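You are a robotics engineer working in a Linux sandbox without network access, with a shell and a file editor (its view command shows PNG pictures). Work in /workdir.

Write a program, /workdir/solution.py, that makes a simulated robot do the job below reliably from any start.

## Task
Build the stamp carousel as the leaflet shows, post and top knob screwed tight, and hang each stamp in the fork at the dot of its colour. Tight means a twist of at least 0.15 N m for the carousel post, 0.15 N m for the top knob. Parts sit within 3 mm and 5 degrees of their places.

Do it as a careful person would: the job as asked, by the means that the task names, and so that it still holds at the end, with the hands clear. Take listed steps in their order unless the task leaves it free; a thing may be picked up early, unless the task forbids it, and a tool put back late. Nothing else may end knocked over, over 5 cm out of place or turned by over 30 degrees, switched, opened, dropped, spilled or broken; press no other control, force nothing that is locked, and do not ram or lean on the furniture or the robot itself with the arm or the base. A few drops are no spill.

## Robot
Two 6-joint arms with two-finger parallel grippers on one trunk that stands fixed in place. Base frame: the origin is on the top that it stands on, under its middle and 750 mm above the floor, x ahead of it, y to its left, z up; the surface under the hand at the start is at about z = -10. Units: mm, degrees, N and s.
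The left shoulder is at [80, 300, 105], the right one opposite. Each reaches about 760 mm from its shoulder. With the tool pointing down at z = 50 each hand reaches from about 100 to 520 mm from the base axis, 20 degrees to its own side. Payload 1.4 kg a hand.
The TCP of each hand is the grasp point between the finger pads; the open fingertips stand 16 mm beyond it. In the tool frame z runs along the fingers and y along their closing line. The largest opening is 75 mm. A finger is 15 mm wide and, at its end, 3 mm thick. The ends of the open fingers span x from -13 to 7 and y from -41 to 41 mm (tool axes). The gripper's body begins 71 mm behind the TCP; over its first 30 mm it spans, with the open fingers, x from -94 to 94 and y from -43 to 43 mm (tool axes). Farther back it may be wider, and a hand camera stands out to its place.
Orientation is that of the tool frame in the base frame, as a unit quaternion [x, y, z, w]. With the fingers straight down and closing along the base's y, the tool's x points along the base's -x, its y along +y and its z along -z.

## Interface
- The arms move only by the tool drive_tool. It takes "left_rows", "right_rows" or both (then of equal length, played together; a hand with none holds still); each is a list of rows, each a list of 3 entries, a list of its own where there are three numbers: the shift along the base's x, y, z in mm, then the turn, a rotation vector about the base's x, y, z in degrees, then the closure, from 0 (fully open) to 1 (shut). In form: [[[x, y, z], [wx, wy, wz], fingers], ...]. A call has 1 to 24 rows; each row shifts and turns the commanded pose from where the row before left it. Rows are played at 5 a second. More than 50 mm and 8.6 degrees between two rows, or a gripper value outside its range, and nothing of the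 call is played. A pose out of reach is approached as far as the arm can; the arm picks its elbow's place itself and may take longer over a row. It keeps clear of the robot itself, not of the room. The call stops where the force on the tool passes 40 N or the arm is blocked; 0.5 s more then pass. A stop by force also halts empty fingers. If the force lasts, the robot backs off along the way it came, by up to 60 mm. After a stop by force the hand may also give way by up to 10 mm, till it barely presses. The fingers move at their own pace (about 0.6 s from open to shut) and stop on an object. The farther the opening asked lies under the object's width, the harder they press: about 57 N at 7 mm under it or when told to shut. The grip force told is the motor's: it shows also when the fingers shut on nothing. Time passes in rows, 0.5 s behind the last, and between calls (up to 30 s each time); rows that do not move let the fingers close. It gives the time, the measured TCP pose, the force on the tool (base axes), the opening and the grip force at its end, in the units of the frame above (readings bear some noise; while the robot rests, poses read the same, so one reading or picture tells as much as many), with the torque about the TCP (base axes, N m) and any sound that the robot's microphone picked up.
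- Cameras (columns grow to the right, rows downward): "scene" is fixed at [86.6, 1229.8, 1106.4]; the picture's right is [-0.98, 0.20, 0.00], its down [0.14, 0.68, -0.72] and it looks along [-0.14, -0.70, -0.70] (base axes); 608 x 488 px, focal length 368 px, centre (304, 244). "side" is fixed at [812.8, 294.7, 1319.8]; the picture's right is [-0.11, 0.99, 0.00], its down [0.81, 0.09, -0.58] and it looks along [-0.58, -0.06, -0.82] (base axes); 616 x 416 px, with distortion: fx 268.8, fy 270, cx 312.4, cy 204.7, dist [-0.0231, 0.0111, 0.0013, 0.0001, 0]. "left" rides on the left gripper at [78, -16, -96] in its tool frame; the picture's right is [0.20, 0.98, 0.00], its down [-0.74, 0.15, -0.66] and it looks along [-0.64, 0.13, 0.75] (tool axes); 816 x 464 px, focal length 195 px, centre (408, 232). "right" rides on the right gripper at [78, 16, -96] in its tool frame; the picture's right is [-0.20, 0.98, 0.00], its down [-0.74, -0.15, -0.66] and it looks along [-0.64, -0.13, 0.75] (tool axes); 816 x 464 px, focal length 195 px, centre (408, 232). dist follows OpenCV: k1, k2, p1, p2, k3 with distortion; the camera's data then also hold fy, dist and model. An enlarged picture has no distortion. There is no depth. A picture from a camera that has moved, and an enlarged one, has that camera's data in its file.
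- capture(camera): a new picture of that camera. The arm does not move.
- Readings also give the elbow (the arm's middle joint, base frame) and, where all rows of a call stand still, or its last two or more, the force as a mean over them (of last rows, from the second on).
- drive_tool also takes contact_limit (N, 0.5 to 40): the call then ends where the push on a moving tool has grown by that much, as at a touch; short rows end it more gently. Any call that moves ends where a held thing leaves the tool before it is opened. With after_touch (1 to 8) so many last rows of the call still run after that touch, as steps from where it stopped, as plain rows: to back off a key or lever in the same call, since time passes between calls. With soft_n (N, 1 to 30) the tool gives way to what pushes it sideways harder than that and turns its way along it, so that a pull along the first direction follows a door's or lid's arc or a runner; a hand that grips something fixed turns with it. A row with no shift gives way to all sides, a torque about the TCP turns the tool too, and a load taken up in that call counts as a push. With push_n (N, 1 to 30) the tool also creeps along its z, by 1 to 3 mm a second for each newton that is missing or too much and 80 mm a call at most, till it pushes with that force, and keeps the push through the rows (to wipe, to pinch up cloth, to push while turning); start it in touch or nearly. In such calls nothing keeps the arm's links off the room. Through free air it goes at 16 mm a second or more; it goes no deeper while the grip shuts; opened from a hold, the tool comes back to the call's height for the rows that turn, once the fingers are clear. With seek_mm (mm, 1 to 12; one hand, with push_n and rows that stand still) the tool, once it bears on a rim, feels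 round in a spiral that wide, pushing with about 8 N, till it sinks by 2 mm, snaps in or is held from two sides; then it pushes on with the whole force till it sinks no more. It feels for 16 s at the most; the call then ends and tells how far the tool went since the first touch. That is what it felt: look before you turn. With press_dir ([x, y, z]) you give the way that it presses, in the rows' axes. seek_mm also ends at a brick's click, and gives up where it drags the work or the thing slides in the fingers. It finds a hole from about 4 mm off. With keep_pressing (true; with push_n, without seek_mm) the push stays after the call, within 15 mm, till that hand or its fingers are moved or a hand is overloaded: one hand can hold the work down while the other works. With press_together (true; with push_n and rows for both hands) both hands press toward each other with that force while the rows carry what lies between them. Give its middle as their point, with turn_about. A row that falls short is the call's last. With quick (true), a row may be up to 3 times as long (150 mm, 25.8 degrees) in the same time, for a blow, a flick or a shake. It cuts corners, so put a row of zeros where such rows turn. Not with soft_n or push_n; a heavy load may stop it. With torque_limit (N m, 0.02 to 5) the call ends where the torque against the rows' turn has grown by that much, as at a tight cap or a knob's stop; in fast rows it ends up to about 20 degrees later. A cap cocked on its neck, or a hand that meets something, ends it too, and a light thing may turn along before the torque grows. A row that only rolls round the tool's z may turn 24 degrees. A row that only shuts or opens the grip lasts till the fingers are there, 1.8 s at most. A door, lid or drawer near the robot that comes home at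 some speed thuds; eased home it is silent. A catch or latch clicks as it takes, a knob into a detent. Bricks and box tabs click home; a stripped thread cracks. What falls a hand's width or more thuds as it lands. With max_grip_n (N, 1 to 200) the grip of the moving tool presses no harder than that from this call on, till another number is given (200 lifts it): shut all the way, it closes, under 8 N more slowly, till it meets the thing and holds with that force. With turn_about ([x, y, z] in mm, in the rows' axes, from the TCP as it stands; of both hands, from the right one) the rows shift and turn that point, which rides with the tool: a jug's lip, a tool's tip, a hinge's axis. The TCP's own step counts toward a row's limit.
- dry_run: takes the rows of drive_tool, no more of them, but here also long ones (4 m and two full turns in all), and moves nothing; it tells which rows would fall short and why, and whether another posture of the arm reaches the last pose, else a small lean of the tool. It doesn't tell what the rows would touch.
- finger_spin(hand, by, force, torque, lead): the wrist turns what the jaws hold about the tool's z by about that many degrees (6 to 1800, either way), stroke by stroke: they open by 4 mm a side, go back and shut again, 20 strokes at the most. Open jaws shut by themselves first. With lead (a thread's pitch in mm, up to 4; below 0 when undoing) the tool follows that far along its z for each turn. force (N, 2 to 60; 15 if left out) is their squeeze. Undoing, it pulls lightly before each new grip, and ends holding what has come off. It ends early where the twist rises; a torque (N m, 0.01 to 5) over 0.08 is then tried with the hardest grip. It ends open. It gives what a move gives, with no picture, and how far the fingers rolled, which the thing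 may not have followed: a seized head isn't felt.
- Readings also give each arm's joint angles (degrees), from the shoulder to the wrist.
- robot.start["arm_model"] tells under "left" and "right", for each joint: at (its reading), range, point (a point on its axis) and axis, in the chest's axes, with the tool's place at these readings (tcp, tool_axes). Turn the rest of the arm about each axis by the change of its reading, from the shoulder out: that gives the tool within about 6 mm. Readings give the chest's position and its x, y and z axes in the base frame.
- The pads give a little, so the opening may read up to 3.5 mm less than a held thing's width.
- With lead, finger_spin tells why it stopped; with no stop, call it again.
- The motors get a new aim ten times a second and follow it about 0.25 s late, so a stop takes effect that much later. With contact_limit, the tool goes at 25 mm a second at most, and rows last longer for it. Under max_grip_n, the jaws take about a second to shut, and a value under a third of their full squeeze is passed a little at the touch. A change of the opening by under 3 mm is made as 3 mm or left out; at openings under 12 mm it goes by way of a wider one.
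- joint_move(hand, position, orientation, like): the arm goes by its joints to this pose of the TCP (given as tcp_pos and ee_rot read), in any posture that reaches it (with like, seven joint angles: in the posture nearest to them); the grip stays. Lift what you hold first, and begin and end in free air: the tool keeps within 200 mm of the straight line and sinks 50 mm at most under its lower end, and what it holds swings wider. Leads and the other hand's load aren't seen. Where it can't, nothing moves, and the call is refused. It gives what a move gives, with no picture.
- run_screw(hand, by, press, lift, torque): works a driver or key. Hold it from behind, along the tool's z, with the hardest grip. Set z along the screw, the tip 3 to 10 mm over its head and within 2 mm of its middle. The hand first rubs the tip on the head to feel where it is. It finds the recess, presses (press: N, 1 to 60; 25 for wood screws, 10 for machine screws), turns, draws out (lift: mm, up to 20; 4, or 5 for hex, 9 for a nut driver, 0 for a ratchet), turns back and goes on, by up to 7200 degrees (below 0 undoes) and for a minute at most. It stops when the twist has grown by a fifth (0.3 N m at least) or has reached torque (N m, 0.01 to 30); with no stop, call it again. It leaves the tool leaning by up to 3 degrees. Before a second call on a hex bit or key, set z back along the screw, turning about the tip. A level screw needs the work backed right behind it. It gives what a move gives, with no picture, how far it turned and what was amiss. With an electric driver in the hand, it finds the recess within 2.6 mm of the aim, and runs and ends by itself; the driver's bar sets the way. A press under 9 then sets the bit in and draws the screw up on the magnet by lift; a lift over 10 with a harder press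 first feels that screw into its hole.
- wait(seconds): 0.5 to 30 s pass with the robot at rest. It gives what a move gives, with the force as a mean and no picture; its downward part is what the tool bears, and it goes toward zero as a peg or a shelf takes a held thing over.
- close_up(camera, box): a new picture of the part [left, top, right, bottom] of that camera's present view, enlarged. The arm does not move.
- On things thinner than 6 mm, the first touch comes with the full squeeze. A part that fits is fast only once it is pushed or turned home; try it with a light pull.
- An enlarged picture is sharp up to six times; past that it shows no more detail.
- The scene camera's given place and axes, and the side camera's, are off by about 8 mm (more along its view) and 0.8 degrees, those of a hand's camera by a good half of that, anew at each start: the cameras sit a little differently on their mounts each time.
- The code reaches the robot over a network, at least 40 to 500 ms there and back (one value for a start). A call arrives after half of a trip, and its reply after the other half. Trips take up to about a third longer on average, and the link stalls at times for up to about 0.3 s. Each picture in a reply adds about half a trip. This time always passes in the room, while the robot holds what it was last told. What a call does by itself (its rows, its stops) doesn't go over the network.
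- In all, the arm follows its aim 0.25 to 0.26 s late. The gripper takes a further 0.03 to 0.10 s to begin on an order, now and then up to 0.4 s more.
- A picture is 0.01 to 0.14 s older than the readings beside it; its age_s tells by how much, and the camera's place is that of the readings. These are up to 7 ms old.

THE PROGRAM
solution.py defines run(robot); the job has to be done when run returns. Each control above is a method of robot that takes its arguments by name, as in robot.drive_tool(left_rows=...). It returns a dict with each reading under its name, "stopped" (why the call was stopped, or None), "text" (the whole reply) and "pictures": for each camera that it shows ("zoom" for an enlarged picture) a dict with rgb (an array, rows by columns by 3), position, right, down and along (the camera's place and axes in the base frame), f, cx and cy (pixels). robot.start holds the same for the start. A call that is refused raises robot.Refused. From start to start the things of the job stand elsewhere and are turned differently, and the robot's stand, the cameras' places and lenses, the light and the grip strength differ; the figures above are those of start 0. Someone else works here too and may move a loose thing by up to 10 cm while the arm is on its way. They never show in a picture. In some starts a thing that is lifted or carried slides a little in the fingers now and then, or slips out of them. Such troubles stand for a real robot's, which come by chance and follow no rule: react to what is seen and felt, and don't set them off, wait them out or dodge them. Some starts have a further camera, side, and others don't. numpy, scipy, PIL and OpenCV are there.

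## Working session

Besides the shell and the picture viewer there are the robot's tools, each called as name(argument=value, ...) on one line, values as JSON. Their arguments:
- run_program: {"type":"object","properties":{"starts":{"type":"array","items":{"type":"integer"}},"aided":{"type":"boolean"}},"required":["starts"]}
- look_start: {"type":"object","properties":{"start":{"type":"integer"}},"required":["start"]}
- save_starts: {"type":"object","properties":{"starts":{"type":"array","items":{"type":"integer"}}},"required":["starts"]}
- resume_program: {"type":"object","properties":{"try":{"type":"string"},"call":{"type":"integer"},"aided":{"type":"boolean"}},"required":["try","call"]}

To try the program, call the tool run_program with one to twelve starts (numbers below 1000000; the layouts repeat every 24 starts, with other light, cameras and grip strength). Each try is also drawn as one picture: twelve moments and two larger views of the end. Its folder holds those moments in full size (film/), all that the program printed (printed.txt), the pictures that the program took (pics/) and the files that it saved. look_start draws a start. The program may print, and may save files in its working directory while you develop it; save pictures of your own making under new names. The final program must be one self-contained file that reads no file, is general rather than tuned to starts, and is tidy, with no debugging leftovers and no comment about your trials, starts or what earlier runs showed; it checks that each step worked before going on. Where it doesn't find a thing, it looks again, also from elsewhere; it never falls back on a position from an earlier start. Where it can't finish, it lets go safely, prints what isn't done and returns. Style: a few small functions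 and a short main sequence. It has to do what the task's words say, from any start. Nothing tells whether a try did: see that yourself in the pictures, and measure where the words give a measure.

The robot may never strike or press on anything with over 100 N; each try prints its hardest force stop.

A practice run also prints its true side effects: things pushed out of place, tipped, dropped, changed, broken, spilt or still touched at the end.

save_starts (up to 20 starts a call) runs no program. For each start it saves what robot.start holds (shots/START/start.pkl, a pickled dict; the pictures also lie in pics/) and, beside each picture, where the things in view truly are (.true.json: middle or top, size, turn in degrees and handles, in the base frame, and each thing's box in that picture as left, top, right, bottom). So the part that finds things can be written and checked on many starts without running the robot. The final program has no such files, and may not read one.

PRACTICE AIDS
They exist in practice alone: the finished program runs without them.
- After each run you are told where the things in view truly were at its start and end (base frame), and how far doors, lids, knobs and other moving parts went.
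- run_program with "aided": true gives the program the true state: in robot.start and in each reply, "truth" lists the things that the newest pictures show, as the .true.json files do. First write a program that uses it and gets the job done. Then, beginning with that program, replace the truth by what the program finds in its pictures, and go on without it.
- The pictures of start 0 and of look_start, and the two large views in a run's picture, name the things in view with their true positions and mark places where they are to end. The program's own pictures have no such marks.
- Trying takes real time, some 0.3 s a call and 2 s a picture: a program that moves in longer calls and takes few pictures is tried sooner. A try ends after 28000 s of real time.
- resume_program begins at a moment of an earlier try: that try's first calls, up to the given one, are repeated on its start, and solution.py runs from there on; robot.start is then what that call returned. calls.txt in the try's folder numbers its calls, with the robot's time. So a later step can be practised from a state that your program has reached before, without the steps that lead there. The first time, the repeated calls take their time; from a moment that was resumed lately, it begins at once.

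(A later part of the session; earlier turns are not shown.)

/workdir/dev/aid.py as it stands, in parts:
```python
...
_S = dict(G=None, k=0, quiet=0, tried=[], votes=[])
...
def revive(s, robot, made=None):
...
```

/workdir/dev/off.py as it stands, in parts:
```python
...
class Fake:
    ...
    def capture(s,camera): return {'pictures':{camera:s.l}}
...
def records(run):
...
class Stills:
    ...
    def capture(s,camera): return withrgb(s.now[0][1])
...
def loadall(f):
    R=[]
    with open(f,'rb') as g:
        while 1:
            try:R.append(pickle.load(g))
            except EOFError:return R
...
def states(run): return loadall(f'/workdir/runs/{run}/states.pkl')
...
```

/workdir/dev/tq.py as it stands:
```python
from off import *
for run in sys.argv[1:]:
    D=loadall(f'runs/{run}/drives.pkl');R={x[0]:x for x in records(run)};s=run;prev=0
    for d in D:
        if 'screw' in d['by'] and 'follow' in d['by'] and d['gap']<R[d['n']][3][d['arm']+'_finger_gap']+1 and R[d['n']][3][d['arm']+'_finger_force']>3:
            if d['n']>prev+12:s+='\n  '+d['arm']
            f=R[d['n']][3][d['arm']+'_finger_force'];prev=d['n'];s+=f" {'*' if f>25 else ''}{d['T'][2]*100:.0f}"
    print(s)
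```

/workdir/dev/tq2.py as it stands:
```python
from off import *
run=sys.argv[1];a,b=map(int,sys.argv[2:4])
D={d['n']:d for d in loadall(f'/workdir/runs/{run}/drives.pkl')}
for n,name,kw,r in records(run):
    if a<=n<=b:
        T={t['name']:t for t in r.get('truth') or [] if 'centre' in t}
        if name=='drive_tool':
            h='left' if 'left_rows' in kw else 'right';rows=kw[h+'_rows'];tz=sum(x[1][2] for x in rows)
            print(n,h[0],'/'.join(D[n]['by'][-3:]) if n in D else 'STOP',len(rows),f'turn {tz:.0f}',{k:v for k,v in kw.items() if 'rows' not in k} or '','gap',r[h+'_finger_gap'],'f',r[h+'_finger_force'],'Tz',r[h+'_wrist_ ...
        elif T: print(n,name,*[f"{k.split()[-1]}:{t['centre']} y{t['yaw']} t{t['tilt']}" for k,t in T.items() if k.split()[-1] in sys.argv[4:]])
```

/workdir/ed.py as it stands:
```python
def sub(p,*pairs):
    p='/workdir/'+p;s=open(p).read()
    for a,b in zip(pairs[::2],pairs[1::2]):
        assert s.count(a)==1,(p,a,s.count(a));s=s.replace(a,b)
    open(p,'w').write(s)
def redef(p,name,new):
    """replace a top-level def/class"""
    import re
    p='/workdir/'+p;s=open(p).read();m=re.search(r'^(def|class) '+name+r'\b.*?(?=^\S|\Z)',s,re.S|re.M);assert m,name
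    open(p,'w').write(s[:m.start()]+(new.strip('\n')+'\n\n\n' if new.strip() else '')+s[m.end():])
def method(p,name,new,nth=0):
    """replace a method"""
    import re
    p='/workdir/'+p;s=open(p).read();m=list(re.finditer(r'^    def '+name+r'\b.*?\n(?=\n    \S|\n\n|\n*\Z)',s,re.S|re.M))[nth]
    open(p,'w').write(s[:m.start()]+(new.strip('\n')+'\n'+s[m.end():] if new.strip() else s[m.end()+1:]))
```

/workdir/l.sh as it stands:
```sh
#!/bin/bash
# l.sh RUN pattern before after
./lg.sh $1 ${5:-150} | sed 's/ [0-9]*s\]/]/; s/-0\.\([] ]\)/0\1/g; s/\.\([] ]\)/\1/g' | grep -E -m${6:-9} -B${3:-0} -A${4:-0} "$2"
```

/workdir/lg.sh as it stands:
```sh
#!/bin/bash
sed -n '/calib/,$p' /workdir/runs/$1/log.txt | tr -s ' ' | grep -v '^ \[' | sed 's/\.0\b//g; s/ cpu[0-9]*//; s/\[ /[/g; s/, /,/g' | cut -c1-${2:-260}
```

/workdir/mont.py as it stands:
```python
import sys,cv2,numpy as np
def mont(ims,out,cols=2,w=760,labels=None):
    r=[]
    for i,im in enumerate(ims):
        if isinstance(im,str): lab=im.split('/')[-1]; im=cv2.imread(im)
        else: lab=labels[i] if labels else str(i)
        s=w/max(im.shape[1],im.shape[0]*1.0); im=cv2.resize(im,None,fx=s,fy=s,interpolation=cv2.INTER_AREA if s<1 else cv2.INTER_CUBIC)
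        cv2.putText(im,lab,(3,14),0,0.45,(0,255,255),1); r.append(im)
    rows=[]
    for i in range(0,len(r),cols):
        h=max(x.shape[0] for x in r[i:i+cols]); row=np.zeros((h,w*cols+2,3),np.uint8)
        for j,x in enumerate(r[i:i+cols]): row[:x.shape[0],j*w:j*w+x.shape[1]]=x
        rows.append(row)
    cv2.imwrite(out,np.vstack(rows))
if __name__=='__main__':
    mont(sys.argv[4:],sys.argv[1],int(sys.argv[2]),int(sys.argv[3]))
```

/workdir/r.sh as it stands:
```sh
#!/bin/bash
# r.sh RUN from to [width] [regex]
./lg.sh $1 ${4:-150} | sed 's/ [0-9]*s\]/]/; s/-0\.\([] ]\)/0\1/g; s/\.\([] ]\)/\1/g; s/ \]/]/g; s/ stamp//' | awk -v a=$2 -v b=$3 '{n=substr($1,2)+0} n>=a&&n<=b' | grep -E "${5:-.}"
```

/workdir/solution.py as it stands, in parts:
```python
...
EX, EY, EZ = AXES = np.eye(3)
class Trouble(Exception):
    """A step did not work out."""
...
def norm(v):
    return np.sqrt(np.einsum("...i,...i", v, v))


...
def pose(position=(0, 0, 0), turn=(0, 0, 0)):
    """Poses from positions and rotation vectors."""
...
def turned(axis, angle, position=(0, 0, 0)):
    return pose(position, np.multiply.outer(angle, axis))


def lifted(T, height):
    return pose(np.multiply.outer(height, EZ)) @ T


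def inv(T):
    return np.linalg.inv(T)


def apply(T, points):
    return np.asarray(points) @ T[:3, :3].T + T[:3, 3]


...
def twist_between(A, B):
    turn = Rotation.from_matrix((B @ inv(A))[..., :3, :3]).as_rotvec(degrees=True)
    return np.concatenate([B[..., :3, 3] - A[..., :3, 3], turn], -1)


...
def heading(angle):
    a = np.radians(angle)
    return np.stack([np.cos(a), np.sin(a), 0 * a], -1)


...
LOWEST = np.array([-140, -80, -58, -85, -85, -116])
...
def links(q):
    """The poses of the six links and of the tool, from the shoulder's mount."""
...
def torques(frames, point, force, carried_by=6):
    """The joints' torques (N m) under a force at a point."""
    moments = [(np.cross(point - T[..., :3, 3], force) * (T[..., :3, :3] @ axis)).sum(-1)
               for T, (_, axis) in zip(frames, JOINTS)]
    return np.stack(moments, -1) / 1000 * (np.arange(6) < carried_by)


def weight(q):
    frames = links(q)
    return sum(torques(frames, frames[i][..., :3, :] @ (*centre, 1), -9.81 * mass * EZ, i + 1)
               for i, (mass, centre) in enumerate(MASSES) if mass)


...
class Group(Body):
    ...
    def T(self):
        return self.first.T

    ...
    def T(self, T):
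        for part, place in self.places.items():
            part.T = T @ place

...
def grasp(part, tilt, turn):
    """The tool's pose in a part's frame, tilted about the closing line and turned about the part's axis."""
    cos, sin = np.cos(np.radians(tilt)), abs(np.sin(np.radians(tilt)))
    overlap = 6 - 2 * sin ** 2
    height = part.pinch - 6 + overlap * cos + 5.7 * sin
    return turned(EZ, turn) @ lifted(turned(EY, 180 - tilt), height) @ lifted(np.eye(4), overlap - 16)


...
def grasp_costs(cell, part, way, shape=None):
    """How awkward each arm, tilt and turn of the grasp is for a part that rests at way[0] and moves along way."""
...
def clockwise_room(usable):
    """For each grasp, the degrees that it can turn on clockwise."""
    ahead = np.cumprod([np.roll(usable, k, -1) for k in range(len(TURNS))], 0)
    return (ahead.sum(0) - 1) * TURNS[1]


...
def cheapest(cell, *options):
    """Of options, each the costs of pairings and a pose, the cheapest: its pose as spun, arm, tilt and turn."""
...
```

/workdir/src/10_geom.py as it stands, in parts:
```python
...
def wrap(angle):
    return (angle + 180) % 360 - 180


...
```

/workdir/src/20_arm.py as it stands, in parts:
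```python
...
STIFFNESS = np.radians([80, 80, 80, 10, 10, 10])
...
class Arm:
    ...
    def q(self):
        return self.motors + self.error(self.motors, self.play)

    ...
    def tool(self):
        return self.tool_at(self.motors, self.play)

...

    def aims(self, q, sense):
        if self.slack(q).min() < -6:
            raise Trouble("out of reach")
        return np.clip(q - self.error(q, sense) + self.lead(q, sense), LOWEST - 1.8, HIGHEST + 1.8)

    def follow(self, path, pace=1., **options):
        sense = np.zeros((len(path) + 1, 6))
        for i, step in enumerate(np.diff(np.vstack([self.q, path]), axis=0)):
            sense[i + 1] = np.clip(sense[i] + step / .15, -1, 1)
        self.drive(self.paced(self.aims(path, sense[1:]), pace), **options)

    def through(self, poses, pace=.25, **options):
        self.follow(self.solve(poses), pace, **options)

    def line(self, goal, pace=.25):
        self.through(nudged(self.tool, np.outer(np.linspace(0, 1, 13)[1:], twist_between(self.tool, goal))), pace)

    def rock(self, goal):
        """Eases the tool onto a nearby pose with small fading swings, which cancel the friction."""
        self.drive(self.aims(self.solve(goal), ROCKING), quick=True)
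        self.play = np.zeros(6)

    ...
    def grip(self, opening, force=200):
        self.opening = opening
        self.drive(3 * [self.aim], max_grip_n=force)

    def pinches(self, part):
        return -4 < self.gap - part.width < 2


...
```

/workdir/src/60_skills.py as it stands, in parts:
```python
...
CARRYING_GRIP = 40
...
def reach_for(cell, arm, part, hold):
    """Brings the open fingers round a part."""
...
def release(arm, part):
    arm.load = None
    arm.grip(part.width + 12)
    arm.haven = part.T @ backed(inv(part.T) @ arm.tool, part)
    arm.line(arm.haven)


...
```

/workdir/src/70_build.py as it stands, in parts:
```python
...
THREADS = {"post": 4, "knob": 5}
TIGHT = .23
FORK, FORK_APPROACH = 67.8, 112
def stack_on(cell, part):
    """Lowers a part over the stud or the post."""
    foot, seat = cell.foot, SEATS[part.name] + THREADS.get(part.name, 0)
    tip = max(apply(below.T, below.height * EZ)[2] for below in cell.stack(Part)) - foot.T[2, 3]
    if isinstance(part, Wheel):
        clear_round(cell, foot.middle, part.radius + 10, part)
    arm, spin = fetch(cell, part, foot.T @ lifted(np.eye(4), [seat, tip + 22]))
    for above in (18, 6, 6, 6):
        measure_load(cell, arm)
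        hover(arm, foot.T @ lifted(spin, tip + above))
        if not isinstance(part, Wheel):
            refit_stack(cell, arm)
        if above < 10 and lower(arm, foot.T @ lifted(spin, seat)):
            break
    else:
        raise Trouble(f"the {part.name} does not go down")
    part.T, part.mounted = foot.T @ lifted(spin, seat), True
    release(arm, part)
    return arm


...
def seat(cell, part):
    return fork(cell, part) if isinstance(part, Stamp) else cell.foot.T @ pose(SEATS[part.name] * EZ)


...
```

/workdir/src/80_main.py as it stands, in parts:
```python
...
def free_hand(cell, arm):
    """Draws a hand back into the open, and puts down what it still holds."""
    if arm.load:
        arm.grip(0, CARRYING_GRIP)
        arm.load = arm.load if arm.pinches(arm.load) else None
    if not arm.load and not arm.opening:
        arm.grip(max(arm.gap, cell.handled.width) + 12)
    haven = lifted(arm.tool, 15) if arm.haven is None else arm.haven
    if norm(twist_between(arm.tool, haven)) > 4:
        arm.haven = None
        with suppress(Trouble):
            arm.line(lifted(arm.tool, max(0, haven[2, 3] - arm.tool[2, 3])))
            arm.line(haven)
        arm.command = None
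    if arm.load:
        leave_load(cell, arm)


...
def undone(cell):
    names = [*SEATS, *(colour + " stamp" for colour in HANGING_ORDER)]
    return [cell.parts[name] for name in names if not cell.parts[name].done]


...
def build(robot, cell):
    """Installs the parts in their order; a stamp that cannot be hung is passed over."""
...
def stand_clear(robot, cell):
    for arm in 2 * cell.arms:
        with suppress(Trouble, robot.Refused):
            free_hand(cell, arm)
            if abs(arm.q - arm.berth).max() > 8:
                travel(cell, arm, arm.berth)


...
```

```bash
cd /workdir && python3 - <<'E'
from ed import *
method('src/20_arm.py','lead','''
    def lead(self, q, sense, press=0):
        """How far each motor's aim must lead for the joint to move up (sense 1) or down (-1), pressing down (N)."""
        frames, carried = links(q), self.load.newtons if self.load else 0
        load = torques(frames, frames[-1][..., :3, 3], (press - carried) * EZ)
        band = [.4, .31, .34, .6, .7, .75] + abs(weight(q) + load) * [0, .115, .125, .65, .72, 0]
        return sense * band + self.bias - (.03 * weight(q) + load) / STIFFNESS
''')
sub('src/20_arm.py','def aims(self, q, sense):','def aims(self, q, sense, press=0):','self.lead(q, sense), LOWEST','self.lead(q, sense, press), LOWEST',
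 'def follow(self, path, pace=1., **options):','def follow(self, path, pace=1., press=0, **options):','self.aims(path, sense[1:])','self.aims(path, sense[1:], press)')
redef('src/60_skills.py','clasp','''
def pinch(arm, part, force):
    arm.grip(0, force)
    if not arm.pinches(part):
        raise Trouble(f"missed the {part.name}")


def clasp(cell, arm, part, hold):
    reach_for(cell, arm, part, hold)
    offset = apply(inv(part.T @ hold), arm.tool[:3, 3])
    pinch(arm, part, CARRYING_GRIP)
    arm.load, part.in_hand, part.mounted = part, inv(hold @ pose(offset * (1, 0, 1))), False
''')
redef('src/60_skills.py','lower','''
def touch_down(arm, goal):
    """Eases the tool down toward a pose till it bears on something. Gives the height that is left."""
    before, left = np.inf, arm.tool[2, 3] - goal[2, 3]
    while -4 < left < before - 3:
        arm.rock(lifted(goal, left - 7))
        before, left = left, arm.tool[2, 3] - goal[2, 3]
    return left


def lower(arm, T, surely=2.7):
    """Lowers the held part, hopping round in a spiral while it may be caught. Tells whether it rests at the pose."""
    goal = T @ inv(arm.load.in_hand)
    left = touch_down(arm, goal)
    for hop in range(1, 8):
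        if left < surely:
            break
        aside = pose(.8 * hop ** .5 * heading(137.5 * hop)) @ goal
        arm.rock(lifted(aside, left + 2))
        left = touch_down(arm, aside)
    return -4 < left < 2.7
''')
sub('src/70_build.py','lower(arm, foot.T @ lifted(spin, seat)):','lower(arm, foot.T @ lifted(spin, seat), min(2.7, tip - seat - 3.2)):','TIGHT = .23','TIGHT = .26')
redef('src/70_build.py','screw','''
def arc(part, hold, start, end):
    """The tool's poses while it turns a part clockwise from one angle to another."""
    angles = np.linspace(start, end, 25)[1:]
    return part.T @ lifted(turned(EZ, -angles), -angles / 150) @ hold


def tighten(arm, part, hold, start, rubbing):
    """Turns on in small steps, pressing down so that the foot stays put. Gives the twist and the angle reached."""
    pinch(arm, part, 200)
    for end in range(start + 3, start + 22, 3):
        arm.through(arc(part, hold, end - 3, end), press=10)
        twist = arm.twist - rubbing
        if not .08 < twist < TIGHT:
            break
    arm.follow(arm.q[None], .25)
    return twist, end


def screw(cell, part):
    """Spins a part down with a light grip, which slips at the seat, then tightens it with a firm one."""
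    proud = np.clip(part.T[2, 3] - seat(cell, part)[2, 3], 0, THREADS[part.name])
    costs = grasp_costs(cell, part, [lifted(part.T, -proud), part.T])
    room = clockwise_room(costs < max(14, costs.min() + 8)).clip(max=195)
    costs = np.where(room >= 60, costs / 4 - room / 15, np.inf)
    sweep, (_, arm, tilt, turn) = room.flat[costs.argmin()], cheapest(cell, (costs[None], part.T))
    hold, rubbing = grasp(part, tilt, turn), []
    reach_for(cell, arm, part, hold)
    for _ in range(0, 360 * (THREADS[part.name] + 4), sweep - 10):
        sunk = min(proud, sweep / 360)
        end = sweep - 21 * (proud - sunk < .5)
        pinch(arm, part, max(8, 200 / part.width))
        arm.through(arc(part, hold, 0, end), 1)
        rubbing.append(arm.twist)
        if end < sweep:
            twist, end = tighten(arm, part, hold, end, np.clip(np.median(rubbing), .08, .17))
            if twist >= TIGHT:
                part.T = seat(cell, part)
                release(arm, part)
                return arm
        arm.grip(part.width + 14)
        part.T, proud = lifted(part.T, -sunk), proud - sunk
        arm.through(arc(part, hold, end, 0), 2, quick=True)
        arm.rock(part.T @ hold)
    raise Trouble(f"the {part.name} does not tighten")
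''')
sub('src/80_main.py','''    haven = lifted(arm.tool, 15) if arm.haven is None else arm.haven
    if norm(twist_between(arm.tool, haven)) > 4:
        arm.haven = None
        with suppress(Trouble):
            arm.line(lifted(arm.tool, max(0, haven[2, 3] - arm.tool[2, 3])))
            arm.line(haven)
''','''    start = arm.tool
    way_out = 15 * EZ if arm.haven is None else (arm.haven - start)[:3, 3]
    if norm(way_out) > 4:
        arm.haven = None
        with suppress(Trouble):
            arm.line(lifted(start, max(0, way_out[2])))
            arm.line(pose(way_out) @ start)
''')
E
cat > dev/res.py <<'E'
"""res.py RUN:step:part ... -> builds solution.py that resumes at those states; prints the calls"""
import sys,pickle,base64,zlib,os
sys.path.insert(0,'/workdir/dev')
from off import states,records
S={}
for a in sys.argv[1:]:
    run,step,part,*stop=a.split(':');s=[s for s in states(run) if s[1][0]==step and s[1][1].startswith(part)][0]
    clock=[r['clock'] for n,_,_,r in records(run) if n<=s[0] and 'clock' in r][-1];S[clock]=(s,stop);print(run,s[0],clock)
open('/tmp/res_main.py','w').write(f'''
import base64 as _b, zlib as _z
@harness
def run(robot):
    S = _pk.loads(_z.decompress(_b.b64decode({base64.b64encode(zlib.compress(pickle.dumps(S)))!r})))
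    s, stop = S[min(S, key=lambda c: abs(c - robot.start['clock']))]
    cell = revive(s[2], robot); _S['G'] = s[3]
    robot.start['pictures'] = dict(robot.start.get('pictures') or {{}}, **{{a.name: robot.capture(camera=a.name)['pictures'][a.name] for a in cell.arms}})
    if stop:
        u = undone; globals()['undone'] = lambda cell: u(cell) if not u(cell) or not u(cell)[0].name.startswith(stop[0]) else 1 / 0
    try: build(robot, cell)
    except ZeroDivisionError: return
    stand_clear(robot, cell); print('left', [p.name for p in undone(cell)])
''')
os.system('cd /workdir; ./mk.sh src/*.py dev/rec.py dev/aid.py '+os.environ.get('X','')+' /tmp/res_main.py')
E
python3 dev/res.py 028_start6:install:post:collar 028_start1:recover:knob:green
```

```text
028_start6 134 299.1
028_start1 388 1100.3
```

resume_program(try="028_start6", call=134, aided=true)

```text
start 6: the program ran to its end; ended at 624 s after 102 calls; force stops 0; side effects: none; picture: runs/029_start6/film.png
truly, at the start (base frame, mm): carousel foot middle [381.0, -17.0, 14.0], turned 46.0 degrees; brass collar middle [431.0, 128.0, 11.0], turned 5.0 degrees; red urgent stamp middle [351.0, -245.0, 38.0], turned -94.0 degrees; blue copy stamp middle [297.0, -164.0, 38.0], turned -94.0 degrees; green paid stamp middle [429.0, -240.0, 38.0], turned 102.0 degrees; yellow draft stamp middle [237.0, -160.0, 38.0], turned -94.0 degrees; purple filed stamp middle [301.0, -277.0, 38.0], turned -173.0 degrees; white sent stamp middle [439.0, -182.0, 38.0], turned 97.0 degrees; orange void stamp middle [145.0, -213.0, 30.0], turned 6.0 degrees; black checked stamp middle [344.0, -172.0, 38.0], turned 120.0 degrees; stamp wheel middle [407.0, 271.0, 17.0], turned -97.0 degrees; nylon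 spacer middle [280.0, 276.0, 13.0], turned -153.0 degrees; carousel post middle [479.0, 154.0, 59.0], turned -97.0 degrees; top knob middle [161.0, 383.0, 12.0], turned -51.0 degrees; carousel parts board middle [379.0, 256.0, 9.0], turned -97.0 degrees; stamp board middle [324.0, -204.0, 4.0], turned -94.0 degrees
truly, at the end (base frame, mm): carousel foot middle [379.0, -16.0, 14.0], turned 44.0 degrees; brass collar middle [431.0, 128.0, 11.0], turned 5.0 degrees; red urgent stamp middle [351.0, -245.0, 38.0], turned -94.0 degrees; blue copy stamp middle [297.0, -164.0, 38.0], turned -94.0 degrees; green paid stamp middle [429.0, -240.0, 38.0], turned 102.0 degrees; yellow draft stamp middle [237.0, -160.0, 38.0], turned -94.0 degrees; purple filed stamp middle [301.0, -277.0, 38.0], turned -173.0 degrees; white sent stamp middle [439.0, -182.0, 38.0], turned 97.0 degrees; orange void stamp middle [145.0, -213.0, 30.0], turned 6.0 degrees; black checked stamp middle [344.0, -172.0, 38.0], turned 120.0 degrees; stamp wheel middle [407.0, 271.0, 17.0], turned -97.0 degrees; nylon spacer middle [280.0, 276.0, 13.0], turned -153.0 degrees; carousel post middle [379.0, -16.0, 67.0], turned -129.0 degrees; top knob middle [161.0, 383.0, 12.0], turned -51.0 degrees; carousel parts board middle [379.0, 257.0, 9.0], turned -97.0 degrees; stamp board middle [324.0, -204.0, 4.0], turned -94.0 degrees
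```

```bash
cd /workdir; r=$(ls runs | tail -1); echo $r; python3 dev/tq.py $r; ./l.sh $r "TROUBLE|TEXT|Error" 0 0 250
```

```text
029_start6
029_start6
  right 13 15 12 8 12 11 11 14 15 *12 *7 14 *25 *24 *30 *34 *36 *36 *35 *12 17 *41 *10
```

```bash
cd /workdir/dev; python3 tq2.py 029_start6 72 102 foot post | cut -c1-150; python3 - <<'E'
from off import *
for d in loadall('/workdir/runs/029_start6/drives.pkl'):
    if 74<=d['n']<=100: print(d['n'],d['by'][-3:],(d['a']-d['m']).round(1),d['tool'][:3,3].round(1),d['m'].round(1))
E
```

```text
72 r screw/pinch/grip 3 turn 0 {'max_grip_n': np.float64(12.5)} gap 15.5 f 15.9 Tz 0.01 F [ 2.  2. -0.] z 64.9
73 r screw/through/follow 21 turn -129  gap 15.7 f 16.6 Tz 0.15 F [-4. -9. -1.] z 66.7
74 r tighten/pinch/grip 3 turn 0 {'max_grip_n': 200} gap 15.1 f 57.2 Tz 0.11 F [-3. -8. -0.] z 66.8
75 r tighten/through/follow 10 turn -2  gap 15.1 f 57.3 Tz 0.12 F [-3. -7.  7.] z 64.8
76 r screw/tighten/follow 8 turn -0  gap 15.1 f 56.3 Tz 0.07 F [-1. -2.  0.] z 67.0
77 r install/screw/grip 3 turn 0 {'max_grip_n': 200} gap 30.2 f 0.1 Tz -0.02 F [2. 4. 0.] z 67.1
78 r screw/through/follow 13 turn 132 {'quick': True} gap 30.2 f 0.0 Tz -0.08 F [-9. -4. -2.] z 63.9
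79 r install/screw/rock 24 turn -0 {'quick': True} gap 30.2 f 0.1 Tz 0.0 F [3. 2. 0.] z 63.2
80 r screw/pinch/grip 3 turn 0 {'max_grip_n': np.float64(12.5)} gap 15.7 f 8.1 Tz -0.03 F [3. 2. 1.] z 63.0
81 r screw/through/follow 21 turn -129  gap 15.8 f 8.4 Tz 0.14 F [-4. -8.  0.] z 65.3
82 r tighten/pinch/grip 3 turn 0 {'max_grip_n': 200} gap 15.1 f 57.3 Tz 0.11 F [ -4. -10.   0.] z 65.3
83 r tighten/through/follow 11 turn -2  gap 15.1 f 57.0 Tz 0.25 F [-2. -9.  6.] z 63.1
84 r tighten/through/follow 6 turn -3  gap 15.1 f 57.0 Tz 0.24 F [-3. -8.  7.] z 62.9
85 r tighten/through/follow 6 turn -3  gap 15.1 f 56.9 Tz 0.3 F [ -3. -10.   6.] z 62.8
86 r tighten/through/follow 6 turn -3  gap 15.1 f 57.4 Tz 0.34 F [ -4. -10.   6.] z 62.6
87 r tighten/through/follow 7 turn -3  gap 15.1 f 57.3 Tz 0.36 F [ -4. -10.   7.] z 62.4
88 r tighten/through/follow 6 turn -3  gap 15.1 f 57.5 Tz 0.36 F [ -2. -10.   6.] z 62.1
89 r tighten/through/follow 6 turn -3  gap 15.1 f 57.4 Tz 0.35 F [ -4. -11.   6.] z 61.8
90 r screw/tighten/follow 8 turn -0  gap 15.1 f 56.8 Tz 0.12 F [-2. -4.  0.] z 64.0
91 r install/screw/grip 3 turn 0 {'max_grip_n': 200} gap 30.2 f 0.1 Tz -0.01 F [-3. -4. -1.] z 64.0
92 r screw/through/follow 14 turn 150 {'quick': True} gap 30.2 f 0.1 Tz -0.06 F [-11.  -5.  -2.] z 64.5
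93 r install/screw/rock 24 turn -0 {'quick': True} gap 30.2 f 0.1 Tz 0.01 F [ 1.  1. -0.] z 62.1
94 r screw/pinch/grip 3 turn 0 {'max_grip_n': np.float64(12.5)} gap 15.7 f 15.7 Tz -0.02 F [2. 2. 0.] z 61.9
95 r screw/through/follow 21 turn -129  gap 15.7 f 10.4 Tz 0.17 F [-5. -9.  1.] z 64.5
96 r tighten/pinch/grip 3 turn 0 {'max_grip_n': 200} gap 15.1 f 56.8 Tz 0.2 F [ -5. -10.  -0.] z 64.5
97 r tighten/through/follow 10 turn -2  gap 15.1 f 56.7 Tz 0.41 F [-3. -9.  5.] z 62.7
98 r screw/tighten/follow 8 turn 0  gap 15.1 f 56.8 Tz 0.1 F [1. 1. 2.] z 65.0
99 r screw/release/grip 3 turn 0 {'max_grip_n': 200} gap 28.1 f 0.0 Tz -0.01 F [-2. -3. -2.] z 64.9
100 r line/through/follow 12 turn -1  gap 28.1 f 0.0 Tz 0.13 F [ 1. -2. -4.] z 125.6
101 close_up foot:[379.0, -16.0, 14.0] y44.0 t0 post:[379.0, -16.0, 67.0] y-129.0 t0
102 close_up foot:[379.0, -16.0, 14.0] y44.0 t0 post:[379.0, -16.0, 67.0] y-129.0 t0
74 ['tighten', 'pinch', 'grip'] [ 0.7  1.3 -1.4  0.8 -1.3  0.5] [375.5 -18.4  66.2] [ 49.5  23.1   1.9  44.9 -28.3  51.6]
75 ['tighten', 'through', 'follow'] [0.7 3.8 0.6 3.2 0.9 0.9] [374.8 -18.5  64.5] [ 49.7  24.    0.8  46.7 -28.8  54.8]
76 ['screw', 'tighten', 'follow'] [-0.  -0.1 -0.  -0.1  0.2 -0.1] [376.1 -18.7  66.6] [ 49.5  23.9   0.6  46.7 -29.   54.8]
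77 ['install', 'screw', 'grip'] [ 0.  -0.1 -0.2  0.1  0.3  0. ] [376.8 -19.2  66.7] [ 49.5  23.8   0.7  46.6 -29.1  54.7]
78 ['screw', 'through', 'follow'] [-0.4  1.5 -1.7  1.2  0.9 -0.8] [383.6 -22.9  66.2] [ 35.4  32.3 -12.8  64.9  30.6 -86.1]
79 ['install', 'screw', 'rock'] [ 0.  -0.8  0.4 -0.2  0.1  0.2] [385.  -22.1  65.2] [ 35.6  33.1 -13.9  65.6  30.4 -86.3]
80 ['screw', 'pinch', 'grip'] [ 0.1 -0.7  0.4 -0.7  0.   0.3] [383.7 -24.1  65.3] [ 35.5  33.1 -13.9  66.1  30.4 -86.4]
81 ['screw', 'through', 'follow'] [ 0.7  1.1 -1.4  1.1 -0.9  0.7] [377.  -18.4  64.7] [ 49.6  23.4   2.   44.5 -28.7  51.4]
82 ['tighten', 'pinch', 'grip'] [ 0.7  1.  -1.2  0.8 -0.9  0.2] [376.7 -18.3  64.7] [ 49.6  23.4   1.8  44.8 -28.7  52. ]
83 ['tighten', 'through', 'follow'] [0.7 3.7 0.4 3.6 1.1 1. ] [375.4 -18.6  62.8] [ 49.7  24.1   1.1  46.2 -29.   54.7]
84 ['tighten', 'through', 'follow'] [0.7 3.6 0.6 3.1 1.3 0.8] [375.7 -18.5  62.9] [ 49.9  25.3  -0.7  48.7 -29.9  58.4]
85 ['tighten', 'through', 'follow'] [0.7 3.7 0.4 3.  1.3 1.1] [375.8 -18.2  63. ] [ 50.1  26.2  -2.2  50.8 -30.6  61.6]
86 ['tighten', 'through', 'follow'] [0.8 3.5 0.8 2.3 1.3 1. ] [376.2 -17.8  63. ] [ 50.2  27.6  -4.3  53.7 -31.3  65.4]
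87 ['tighten', 'through', 'follow'] [0.8 3.5 0.7 2.2 1.3 1. ] [376.4 -17.5  63. ] [ 50.3  28.7  -6.1  56.1 -31.8  68.9]
88 ['tighten', 'through', 'follow'] [0.8 3.6 0.5 2.1 1.3 1.2] [376.5 -17.1  62.9] [ 50.4  29.8  -7.8  58.4 -32.2  72.3]
89 ['tighten', 'through', 'follow'] [0.7 3.4 0.8 1.3 1.4 1.1] [376.  -16.6  62.9] [ 50.6  31.2 -10.   61.5 -32.6  76.1]
90 ['screw', 'tighten', 'follow'] [-0.1 -0.2  0.  -0.2  0.2 -0.2] [376.6 -17.1  65. ] [ 50.4  31.1 -10.3  61.8 -32.8  76.2]
91 ['install', 'screw', 'grip'] [-0.  -0.2  0.  -0.2  0.2 -0.2] [376.7 -17.2  65. ] [ 50.4  31.1 -10.3  61.8 -32.8  76.2]
92 ['screw', 'through', 'follow'] [-0.3  1.6 -1.7  1.3  0.8 -1. ] [384.2 -22.8  66.7] [ 35.3  32.2 -12.7  64.7  30.7 -85.9]
93 ['install', 'screw', 'rock'] [ 0.  -0.4 -0.4  0.1  0.3  0.1] [384.1 -23.9  64.2] [ 35.6  32.7 -13.1  65.3  30.2 -86.2]
94 ['screw', 'pinch', 'grip'] [ 0.  -0.4 -0.4 -0.2  0.2  0.1] [382.5 -24.5  64.2] [ 35.6  32.7 -13.1  65.5  30.2 -86.3]
95 ['screw', 'through', 'follow'] [ 0.7  1.3 -1.6  1.1 -1.6  1.1] [374.7 -17.8  63.9] [ 49.6  23.2   2.3  44.4 -27.9  51.1]
96 ['tighten', 'pinch', 'grip'] [ 0.6  1.2 -1.5  0.9 -1.5  0.9] [374.6 -17.7  64. ] [ 49.6  23.3   2.1  44.6 -28.   51.3]
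97 ['tighten', 'through', 'follow'] [0.7 3.5 0.9 3.  0.3 1.4] [373.5 -17.4  62.4] [ 49.7  24.3   0.7  46.8 -28.2  54.3]
98 ['screw', 'tighten', 'follow'] [ 0.1 -0.  -0.2  0.2  0.4  0.2] [376.5 -19.5  64.6] [ 49.4  24.1   0.7  46.6 -28.5  54.1]
99 ['screw', 'release', 'grip'] [ 0.1 -0.1 -0.2  0.   0.3  0.1] [376.5 -19.6  64.5] [ 49.3  24.1   0.6  46.7 -28.4  54.2]
100 ['line', 'through', 'follow'] [ 0.4 -1.1 -1.9  1.2 -1.1  0.8] [337.7 -11.9 124.9] [ 54.3  19.6  -7.3  61.7 -29.6  59.7]
```

```bash
cd /workdir && python3 - <<'E'
from ed import *
redef('src/70_build.py','tighten','''
def tighten(arm, part, hold, start, rubbing):
    """Turns on in small steps, pressing down so that the foot stays put. Gives the twist and the angle reached."""
    twists = []
    pinch(arm, part, 200)
    for end in range(start + 3, start + 22, 3):
        arm.through(arc(part, hold, end - 3, end), press=10)
        twists.append(arm.twist - rubbing)
        if not .07 < twists[-1] < TIGHT + .07:
            break
    arm.follow(arm.q[None], .25)
    return max(twists), end
''')
sub('src/70_build.py','TIGHT = .26','TIGHT = .2')
E
python3 dev/res.py 028_start1:recover:knob:green
```

```text
028_start1 388 1100.3
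```

resume_program(try="028_start1", call=388, aided=true)

```text
start 1: the program ran to its end; ended at 2037 s after 360 calls; force stops 0; side effects: none; picture: runs/030_start1/film.png
truly, at the start (base frame, mm): carousel foot middle [357.0, -140.0, 11.0], turned -115.0 degrees; brass collar middle [341.0, 1.0, 10.0], turned -71.0 degrees; red urgent stamp middle [336.0, -393.0, 35.0], turned -90.0 degrees; blue copy stamp middle [325.0, -250.0, 27.0], turned -171.0 degrees; green paid stamp middle [396.0, -393.0, 35.0], turned -90.0 degrees; yellow draft stamp middle [216.0, -316.0, 35.0], turned -90.0 degrees; purple filed stamp middle [276.0, -393.0, 35.0], turned -90.0 degrees; white sent stamp middle [410.0, -262.0, 27.0], turned -18.0 degrees; orange void stamp middle [226.0, -454.0, 27.0], turned -13.0 degrees; black checked stamp middle [347.0, -342.0, 35.0], turned 19.0 degrees; stamp wheel middle [344.0, 118.0, 14.0], turned -90.0 degrees; nylon spacer middle [70.0, 120.0, 1.0], turned -112.0 degrees; carousel post middle [470.0, 61.0, 8.0], turned -21.0 degrees; top knob middle [122.0, 187.0, 9.0], turned -3.0 degrees; stamp board middle [306.0, -355.0, 1.0], turned -90.0 degrees; carousel parts board middle [318.0, 100.0, 6.0], turned -90.0 degrees
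truly, at the end (base frame, mm): carousel foot middle [357.0, -140.0, 11.0], turned -116.0 degrees; brass collar middle [357.0, -140.0, 70.0], turned -88.0 degrees; red urgent stamp middle [335.0, -393.0, 35.0], turned -90.0 degrees; blue copy stamp middle [185.0, -176.0, 27.0], turned -166.0 degrees; green paid stamp middle [395.0, -393.0, 35.0], turned -90.0 degrees; yellow draft stamp middle [368.0, -206.0, 68.0], turned 10.0 degrees; purple filed stamp middle [275.0, -393.0, 35.0], turned -90.0 degrees; white sent stamp middle [202.0, -56.0, 27.0], turned 30.0 degrees; orange void stamp middle [226.0, -454.0, 27.0], turned -13.0 degrees; black checked stamp middle [347.0, -342.0, 35.0], turned 19.0 degrees; stamp wheel middle [357.0, -139.0, 85.0], turned -125.0 degrees; nylon spacer middle [357.0, -140.0, 99.0], turned 152.0 degrees; carousel post middle [357.0, -140.0, 63.0], turned 85.0 degrees; top knob middle [357.0, -140.0, 118.0], turned 155.0 degrees; stamp board middle [306.0, -355.0, 1.0], turned -90.0 degrees; carousel leaflet middle [597.0, -146.0, 129.0], turned -90.0 degrees
truly, parts that move: brown postal box left bottom flap turns from 90 (shut) to 0 (open) degrees: 0 at the start, 0 to 0 on the way, 0 at the end; brown postal box right bottom flap turns from 90 (shut) to 0 (open) degrees: -0 at the start, -0 to -0 on the way, -0 at the end; brown postal box back bottom flap turns from 90 (shut) to 0 (open) degrees: 0 at the start, 0 to 0 on the way, 0 at the end; brown postal box front bottom flap turns from 90 (shut) to 0 (open) degrees: 0 at the start, 0 to 0 on the way, 0 at the end
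Setback with the knob: cannot find the knob
```

```bash
cd /workdir; r=$(ls runs | tail -1); echo $r; python3 dev/tq.py $r; ./r.sh $r 0 999 170 | grep -v rock
```

```text
030_start1
030_start1
  right 11 11 10 14 14 9 14 9 10 10 12 10 10 *9 *-4 14 *4 *-7 11 *14 *4 16 *12 *1 19 *22 *17 *6 15 *19 *24 *33 *32 *26 *33 *29 *6
```

```bash
cd /workdir; cat lg.sh; ls runs/030_start1 | head -20; wc runs/030_start1/log.txt; ./r.sh 030_start1 0 999 150 | grep -a -v -E "rock|#[0-9]* examine"
```

```text
#!/bin/bash
sed -n '/calib/,$p' /workdir/runs/$1/log.txt | tr -s ' ' | grep -v '^ \[' | sed 's/\.0\b//g; s/ cpu[0-9]*//; s/\[ /[/g; s/, /,/g' | cut -c1-${2:-260}
calls.txt
drives.pkl
film
film.png
fits
fits.pkl
log.txt
pics
printed.txt
rec.pkl
solution.py
states.pkl
  153  3150 16288 runs/030_start1/log.txt
```

```bash
cd /workdir; sed -i "s#/calib/#/calib\\\\|BEGIN/#" lg.sh; ./r.sh 030_start1 0 999 150 | grep -a -v -E "rock|#[0-9]* examine"; tail -1 runs/030_start1/log.txt
```

```text
[2] BEGIN recover knob
[11] #1 refit_stack wheel 0.84 at [364.1 -138.2 81.1] lean 0.3 moved [-0.7 -3.5 2.1 -0.2 -0.2 -2.8] err [-2 1 2] y-1 t0
[13] #2 refit_stack wheel 0.86 at [363.8 -139.1 80.9] lean 0.3 moved [-0.3 -0.8 -0.1 -0.1 0.1 0] err [-2 0 2] y-1 t0
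[14] #3 check_seat knob 0.13 at [361.2 -141.3 109.9] lean 0.1 moved [-2.6 -2.3 -5 0.1 -0.1 180] err [-72 -4 26] y0 t61
[14] seat knob False False score 0.28
[16] #4 refit_stack wheel 0.91 at [363.7 -138.5 81.1] lean 0.1 moved [-0.1 0.5 0.2 0.2 0.1 0.1] err [-2 1 3] y-1 t0
[17] #5 check_seat knob 0.12 at [361.1 -135.5 110.1] lean 0 moved [0 0 0 0 0 0] err [-72 2 27] y0 t61
[17] seat knob False False score 0.26
[19] #6 refit_stack wheel 0.89 at [363.5 -139.4 80.6] lean 0.2 moved [-0.2 -0.9 -0.5 -0.1 0.1 -0.1] err [-3 0 2] y-1 t0
[20] #7 check_seat knob 0.15 at [366.3 -134.3 109.6] lean 0 moved [0 0 0 0 0 0] err [-67 3 26] y0 t61
[20] seat knob False False score 0.38
[68] find_parts 22 ['knob']
[68] examine knob [327 -203 56] off 125 no votes []
[72] examine knob [312 -153 20] off 122 no votes []
[72] tried 0.72/28 0.71/25 0.71/0 0.71/27 0.64/60 0.64/61 0.62/66
[83] examine knob [357 -83 56] off 93 no votes []
[83] tried 0.80/58 0.71/58 0.69/86 0.63/56 0.63/87 0.61/25 0.60/89
[83] tried 0.64/87 0.63/89 0.59/87 0.57/28 0.56/0 0.54/60 0.50/172
[83] tried 0.65/62 0.60/62 0.58/91 0.57/26 0.57/0 0.55/23 0.54/27
[92] examine knob [337 -188 20] off 109 no votes []
[92] tried 0.78/0 0.77/26 0.71/60 0.71/25 0.67/23 0.66/62 0.65/90
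[92] tried 0.81/61 0.73/63 0.73/61 0.72/91 0.71/88 0.70/0 0.68/26
[92] tried 0.71/62 0.70/0 0.67/88 0.64/27 0.62/92 0.62/64 0.62/90
[100] examine knob [312 -123 20] off 122 no votes []
[100] tried 0.80/26 0.78/64 0.76/0 0.75/61 0.73/89 0.72/25 0.70/90
[100] tried 0.77/25 0.74/27 0.74/62 0.74/61 0.73/0 0.64/90 0.64/90
[100] tried 0.71/0 0.70/63 0.69/62 0.67/87 0.65/26 0.61/24 0.61/89
[100] examine knob [297 -168 56] off 140 no votes []
[100] TROUBLE cannot find the knob ['run','run','build','attempt','recover']
[100] BEGIN recover knob
[104] #28 refit_stack wheel 0.90 at [365 -139.6 81.2] lean 0.1 moved [-2.4 -0.2 2.2 -0.1 -0.1 -2.8] err [-1 0 3] y-1 t0
[106] #29 refit_stack wheel 0.88 at [364.5 -138.9 81.2] lean 0.2 moved [-0.5 0.7 0 0 0 0.1] err [-2 0 3] y-1 t0
[107] #30 check_seat knob 0.19 at [368.1 -133.4 110.2] lean 0.1 moved [0 0 0 0 0 0] err [-65 4 27] y0 t61
[107] seat knob False False score 0.36
[109] #31 refit_stack wheel 0.85 at [365.9 -140.2 81.2] lean 0 moved [1.3 -1.3 0 0.1 0.1 -0.2] err [0 -1 3] y-1 t0
[110] #32 check_seat knob 0.12 at [360.2 -144.1 110.2] lean 0 moved [0 0 0 0 0 0] err [-73 -7 27] y0 t61
[110] seat knob False False score 0.21
[112] #33 refit_stack wheel 0.89 at [363.3 -137.9 82] lean 0.2 moved [-2.5 2.3 0.8 0.1 0.1 0.4] err [-3 1 3] y-0 t0
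[113] #34 check_seat knob 0.13 at [357.9 -138.2 111.1] lean 0.1 moved [0 0 0 0 0 0] err [-75 -1 28] y0 t61
[113] seat knob False False score 0.27
[161] find_parts 22 ['knob']
[161] examine knob [327 -203 56] off 125 no votes []
[161] examine knob [302 -173 56] off 136 no votes []
[161] examine knob [357 -78 56] off 96 no votes []
[171] examine knob [517 -38 20] off 130 no votes []
[171] tried 0.78/55 0.77/56 0.75/56 0.67/89 0.65/0 0.64/172 0.60/90
[171] tried 0.75/62 0.72/64 0.70/0 0.68/93 0.67/90 0.65/171 0.65/172
[171] tried 0.75/59 0.72/59 0.71/87 0.69/87 0.69/0 0.66/60 0.65/169
[171] examine knob [367 -353 56] off 226 no votes []
[175] examine knob [432 -138 90] off 1 FOUND err [-3 1 3] y0 t61 lean 63 votes []
[175] tried 1.53/63 1.35/62 1.21/29 1.20/0 1.15/23 1.14/24 1.11/59
[175] DONE recover knob:[424,-139,93] y-108 t61
[175] BEGIN install knob
[175] grasp fetch right -25 90 cost 13
[177] #43 refit knob 0.73 at [444.7 -137.9 92.2] lean 61.2 moved [4 -0.2 -1.4 0.2 1.6 -0.6] err [1 1 2] y0 t61
[183] #44 measure_load knob 0.44 at [442.3 -138.8 121.4] lean 64.8 moved [-2.1 0 1.6 0.3 -3.9 -1.8] err [-1 0 4] y0 t61
[185] #45 measure_load knob 0.55 at [361.9 -138.2 139.6] lean 3.3 moved [-1.1 0.2 -3 2.9 1.1 -1.2] err [-2 0 0] y0 t5
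[187] #46 refit_stack wheel 0.95 at [365.4 -138.6 81.1] lean 0.2 moved [2.1 -0.7 -1 -0.1 -0.2 -0.2] err [-1 1 3] y-1 t0
[188] #47 measure_load knob 0.61 at [363.1 -138.1 137.2] lean 0.4 moved [0 1.1 0.6 0.6 -0.3 0.4] err [-2 0 1] y0 t4
[191] #48 refit_stack wheel 0.95 at [365.9 -139.1 80.9] lean 0.3 moved [0.5 -0.5 -0.2 0 -0.1 -0.1] err [0 0 2] y-1 t0
[198] grasp screw right 40 270 cost -6
[201] #49 refit_stack wheel 0.85 at [364.6 -138.2 81.2] lean 0.4 moved [-1.3 0.9 0.3 -0.4 0 0.2] err [-2 1 3] y-1 t0
[319] #50 refit_stack wheel 0.84 at [364.2 -137.8 81.2] lean 0.2 moved [-0.4 0.4 -0.1 0.2 0.1 -4.2] err [-2 1 3] y0 t0
[320] #51 check_seat knob 0.55 at [364.8 -139.3 110.1] lean 0.3 moved [0.6 -1.4 0 0.3 0 0] err [-1 0 2] y-0 t0
[320] seat knob True True score 0.90
[320] DONE install knob:[357,-140,118] y155 t0
[320] BEGIN install yellow
[320] grasp set_aside right 8 15 cost 19
[322] #52 refit white 0.81 at [420.8 -259.6 -0.5] lean 1.1 moved [1.9 -0.3 -1 -0.7 -0.2 -0.4] err [-1 1 -1] y-0 t0
[322] #53 refit white 0.78 at [420.9 -259.6 -1] lean 0.8 moved [0.1 0 -0.5 -0.3 -0.7 0] err [0 1 -1] y-0 t0
[328] #54 measure_load white 0.71 at [423.2 -260.1 28.1] lean 1.5 moved [1.2 -1 0.2 -1.1 0 -0.3] err [0 0 0] y-0 t1
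[330] #55 measure_load white 0.66 at [206.9 -52.9 28.1] lean 0.2 moved [-0.4 -0.2 1 0.2 -0.4 -0.2] err [-2 4 0] y-1 t1
[337] #56 refit white 0.79 at [210.5 -54.2 -0.8] lean 1.2 moved [0.5 0.8 -0.8 0.3 -1.2 0] err [0 3 -1] y-1 t0
[337] #57 refit white 0.78 at [210.5 -54.2 -1.2] lean 0.9 moved [0 0 -0.4 0.2 -0.9 0] err [0 3 -1] y-1 t0
[337] grasp fetch right 8 0 cost 15
[339] #58 refit yellow 0.72 at [225.6 -318.8 6.3] lean 0.5 moved [0.8 -0.7 -1.4 -0.2 0 -0.9] err [-2 -1 -2] y-1 t0
[339] #59 refit yellow 0.72 at [225.5 -318.8 6.2] lean 0.4 moved [0 0 -0.1 -0.3 -0.2 0] err [-2 -1 -2] y-1 t0
[345] #60 measure_load yellow 0.69 at [226.5 -318.8 35.7] lean 1.6 moved [0.7 -0.3 0.8 -0.3 -1.2 0.2] err [-2 -1 0] y-1 t1
[349] #61 refit_stack wheel 0.90 at [365.4 -137.8 81.2] lean 0.2 moved [1.2 0 0.1 0.1 -0.1 -0.2] err [-1 1 3] y0 t0
[350] #62 measure_load yellow 0.62 at [383.9 -238.4 49.5] lean 0.2 moved [-0.2 0.4 0.1 -0.1 -0.1 0.4] err [0 0 -1] y-0 t1
[353] #63 refit_stack wheel 0.88 at [365.2 -137.7 81.2] lean 0.3 moved [-0.3 0.1 -0.1 -0.1 -0.1 -0.4] err [-1 1 3] y-0 t0
[356] #64 refit_stack wheel 0.89 at [365.3 -137.4 81.3] lean 0.2 moved [0.1 0.3 0.1 0.1 0.1 -0.4] err [-1 1 3] y-1 t0
[359] #65 refit_stack wheel 0.88 at [364.8 -137.6 81.4] lean 0.3 moved [-0.5 -0.2 0.1 0 0 0.1] err [-1 0 3] y-1 t0
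[360] #66 check_seat yellow 0.81 at [377.1 -204.1 40.1] lean 0.4 moved [0 0 0 0 0 0] err [-1 1 -1] y-0 t0
[360] seat yellow True True score 1.08
[360] DONE install yellow:[368,-206,68] y10 t0
[360] END
[360 2036s cpu35] END
```

```bash
cd /workdir/dev; cat > m2.py <<'E'
from off import *
for d in sorted(sum([glob.glob('/workdir/runs/'+a+'*/drives.pkl') for a in sys.argv[1:]],[])):
    run=d.split('/')[-2];D=loadall(d);R=records(run);RR={x[0]:x[3] for x in R}
    S=[x for x in D if 'screw' in x['by'] or 'tighten' in x['by']];G=[]
    for x in S:
        f=RR[x['n']][x['arm']+'_finger_force']
        if x['by'][-2:]==['through','follow'] and f>3:
            if G and x['n']<G[-1][-1][0]+12:G[-1].append((x['n'],x['T'][2],f,x['gap']))
            else:G.append([(x['n'],x['T'][2],f,x['gap'])])
    def yaw(name,n,dirn):
        for m in range(n,n+dirn*60,dirn):
            for t in (RR.get(m) or {}).get('truth') or []:
                if t['name']==name and RR[m]['pictures']:return t['yaw']
        return np.nan
    s=run
    for g in G:
        g=np.array(g);a,b=int(g[0,0]),int(g[-1,0]);y=lambda nm:np.array([yaw(nm,a,-1),yaw(nm,b,1)])
        f,p,k=y('carousel foot'),y('carousel post'),y('top knob');tw=g[:,1].max()-np.median(g[g[:,2]<25,1])
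        s+=f" | post tw {tw:.2f} rel {wrap(p-f)} d {wrap(np.diff(p-f))[0]} foot {wrap(np.diff(f))[0]}" if g[0,3]<20 else f" | knob tw {tw:.2f} d {wrap(np.diff(k-p))[0]} post {wrap(np.diff(p-f))[0]} foot {wrap(np.diff(f))[0]}"
    print(s)
E
python3 m2.py 024 025 028 029 030 | sed 's/\.0\b//g'
```

```text
024_start0
024_start12
024_start13
024_start19
024_start2
024_start20
024_start3
024_start6
025_start0 | post tw 0.26 rel [-109. -107.] d 2 foot -1 | knob tw 0.22 d 6 post 0 foot -2
025_start12 | post tw 0.24 rel [-105.  -99.] d 6 foot 0 | knob tw 0.28 d 3 post -2 foot 0
025_start13 | post tw 0.31 rel [-58. -58.] d 0 foot 0 | knob tw 0.35 d 0 post 0 foot -3
025_start19 | post tw 0.27 rel [147. 150.] d 3 foot 0 | knob tw 0.38 d 0 post -4 foot 0
025_start3 | post tw 0.28 rel [-161. -161.] d 0 foot 0
025_start5 | post tw 0.28 rel [-12.  -5.] d 7 foot 0 | knob tw 0.27 d 8 post 0 foot 0
025_start6 | post tw 0.30 rel [-172. -172.] d 0 foot -43 | knob tw 0.34 d 0 post -1 foot -14
025_start8 | post tw 0.34 rel [ 0. -1.] d -1 foot 0 | knob tw 0.48 d 0 post 0 foot -3
028_start0 | post tw 0.22 rel [147. 158.] d 11 foot 0 | knob tw 0.24 d 5 post -5 foot 0
028_start1 | post tw 0.29 rel [-161. -156.] d 5 foot 0
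028_start11 | post tw 0.26 rel [-70. -62.] d 8 foot 0
028_start2 | post tw 0.30 rel [58. 59.] d 1 foot 0 | knob tw 0.40 d 1 post -1 foot -2
028_start20 | post tw 0.31 rel [70. 69.] d -1 foot -1 | knob tw 0.43 d -1 post 0 foot -2 | knob tw 0.37 d 1 post 0 foot -2
028_start3 | post tw 0.30 rel [-179. -173.] d 6 foot 0
028_start6 | post tw 0.28 rel [-173. -174.] d -1 foot -26 | post tw 0.16 rel [-174. -174.] d 0 foot -18 | post tw 0.19 rel [-174. -174.] d 0 foot -22 | post tw 0.27 rel [-174. -174.] d 0 foot 0
028_start9 | post tw 0.22 rel [-86. -80.] d 6 foot 0 | knob tw 0.28 d 1 post -5 foot 0
029_start6 | post tw 0.28 rel [-172. -173.] d -1 foot -2
030_start1 | knob tw 0.22 d 1 post -3 foot -1
```

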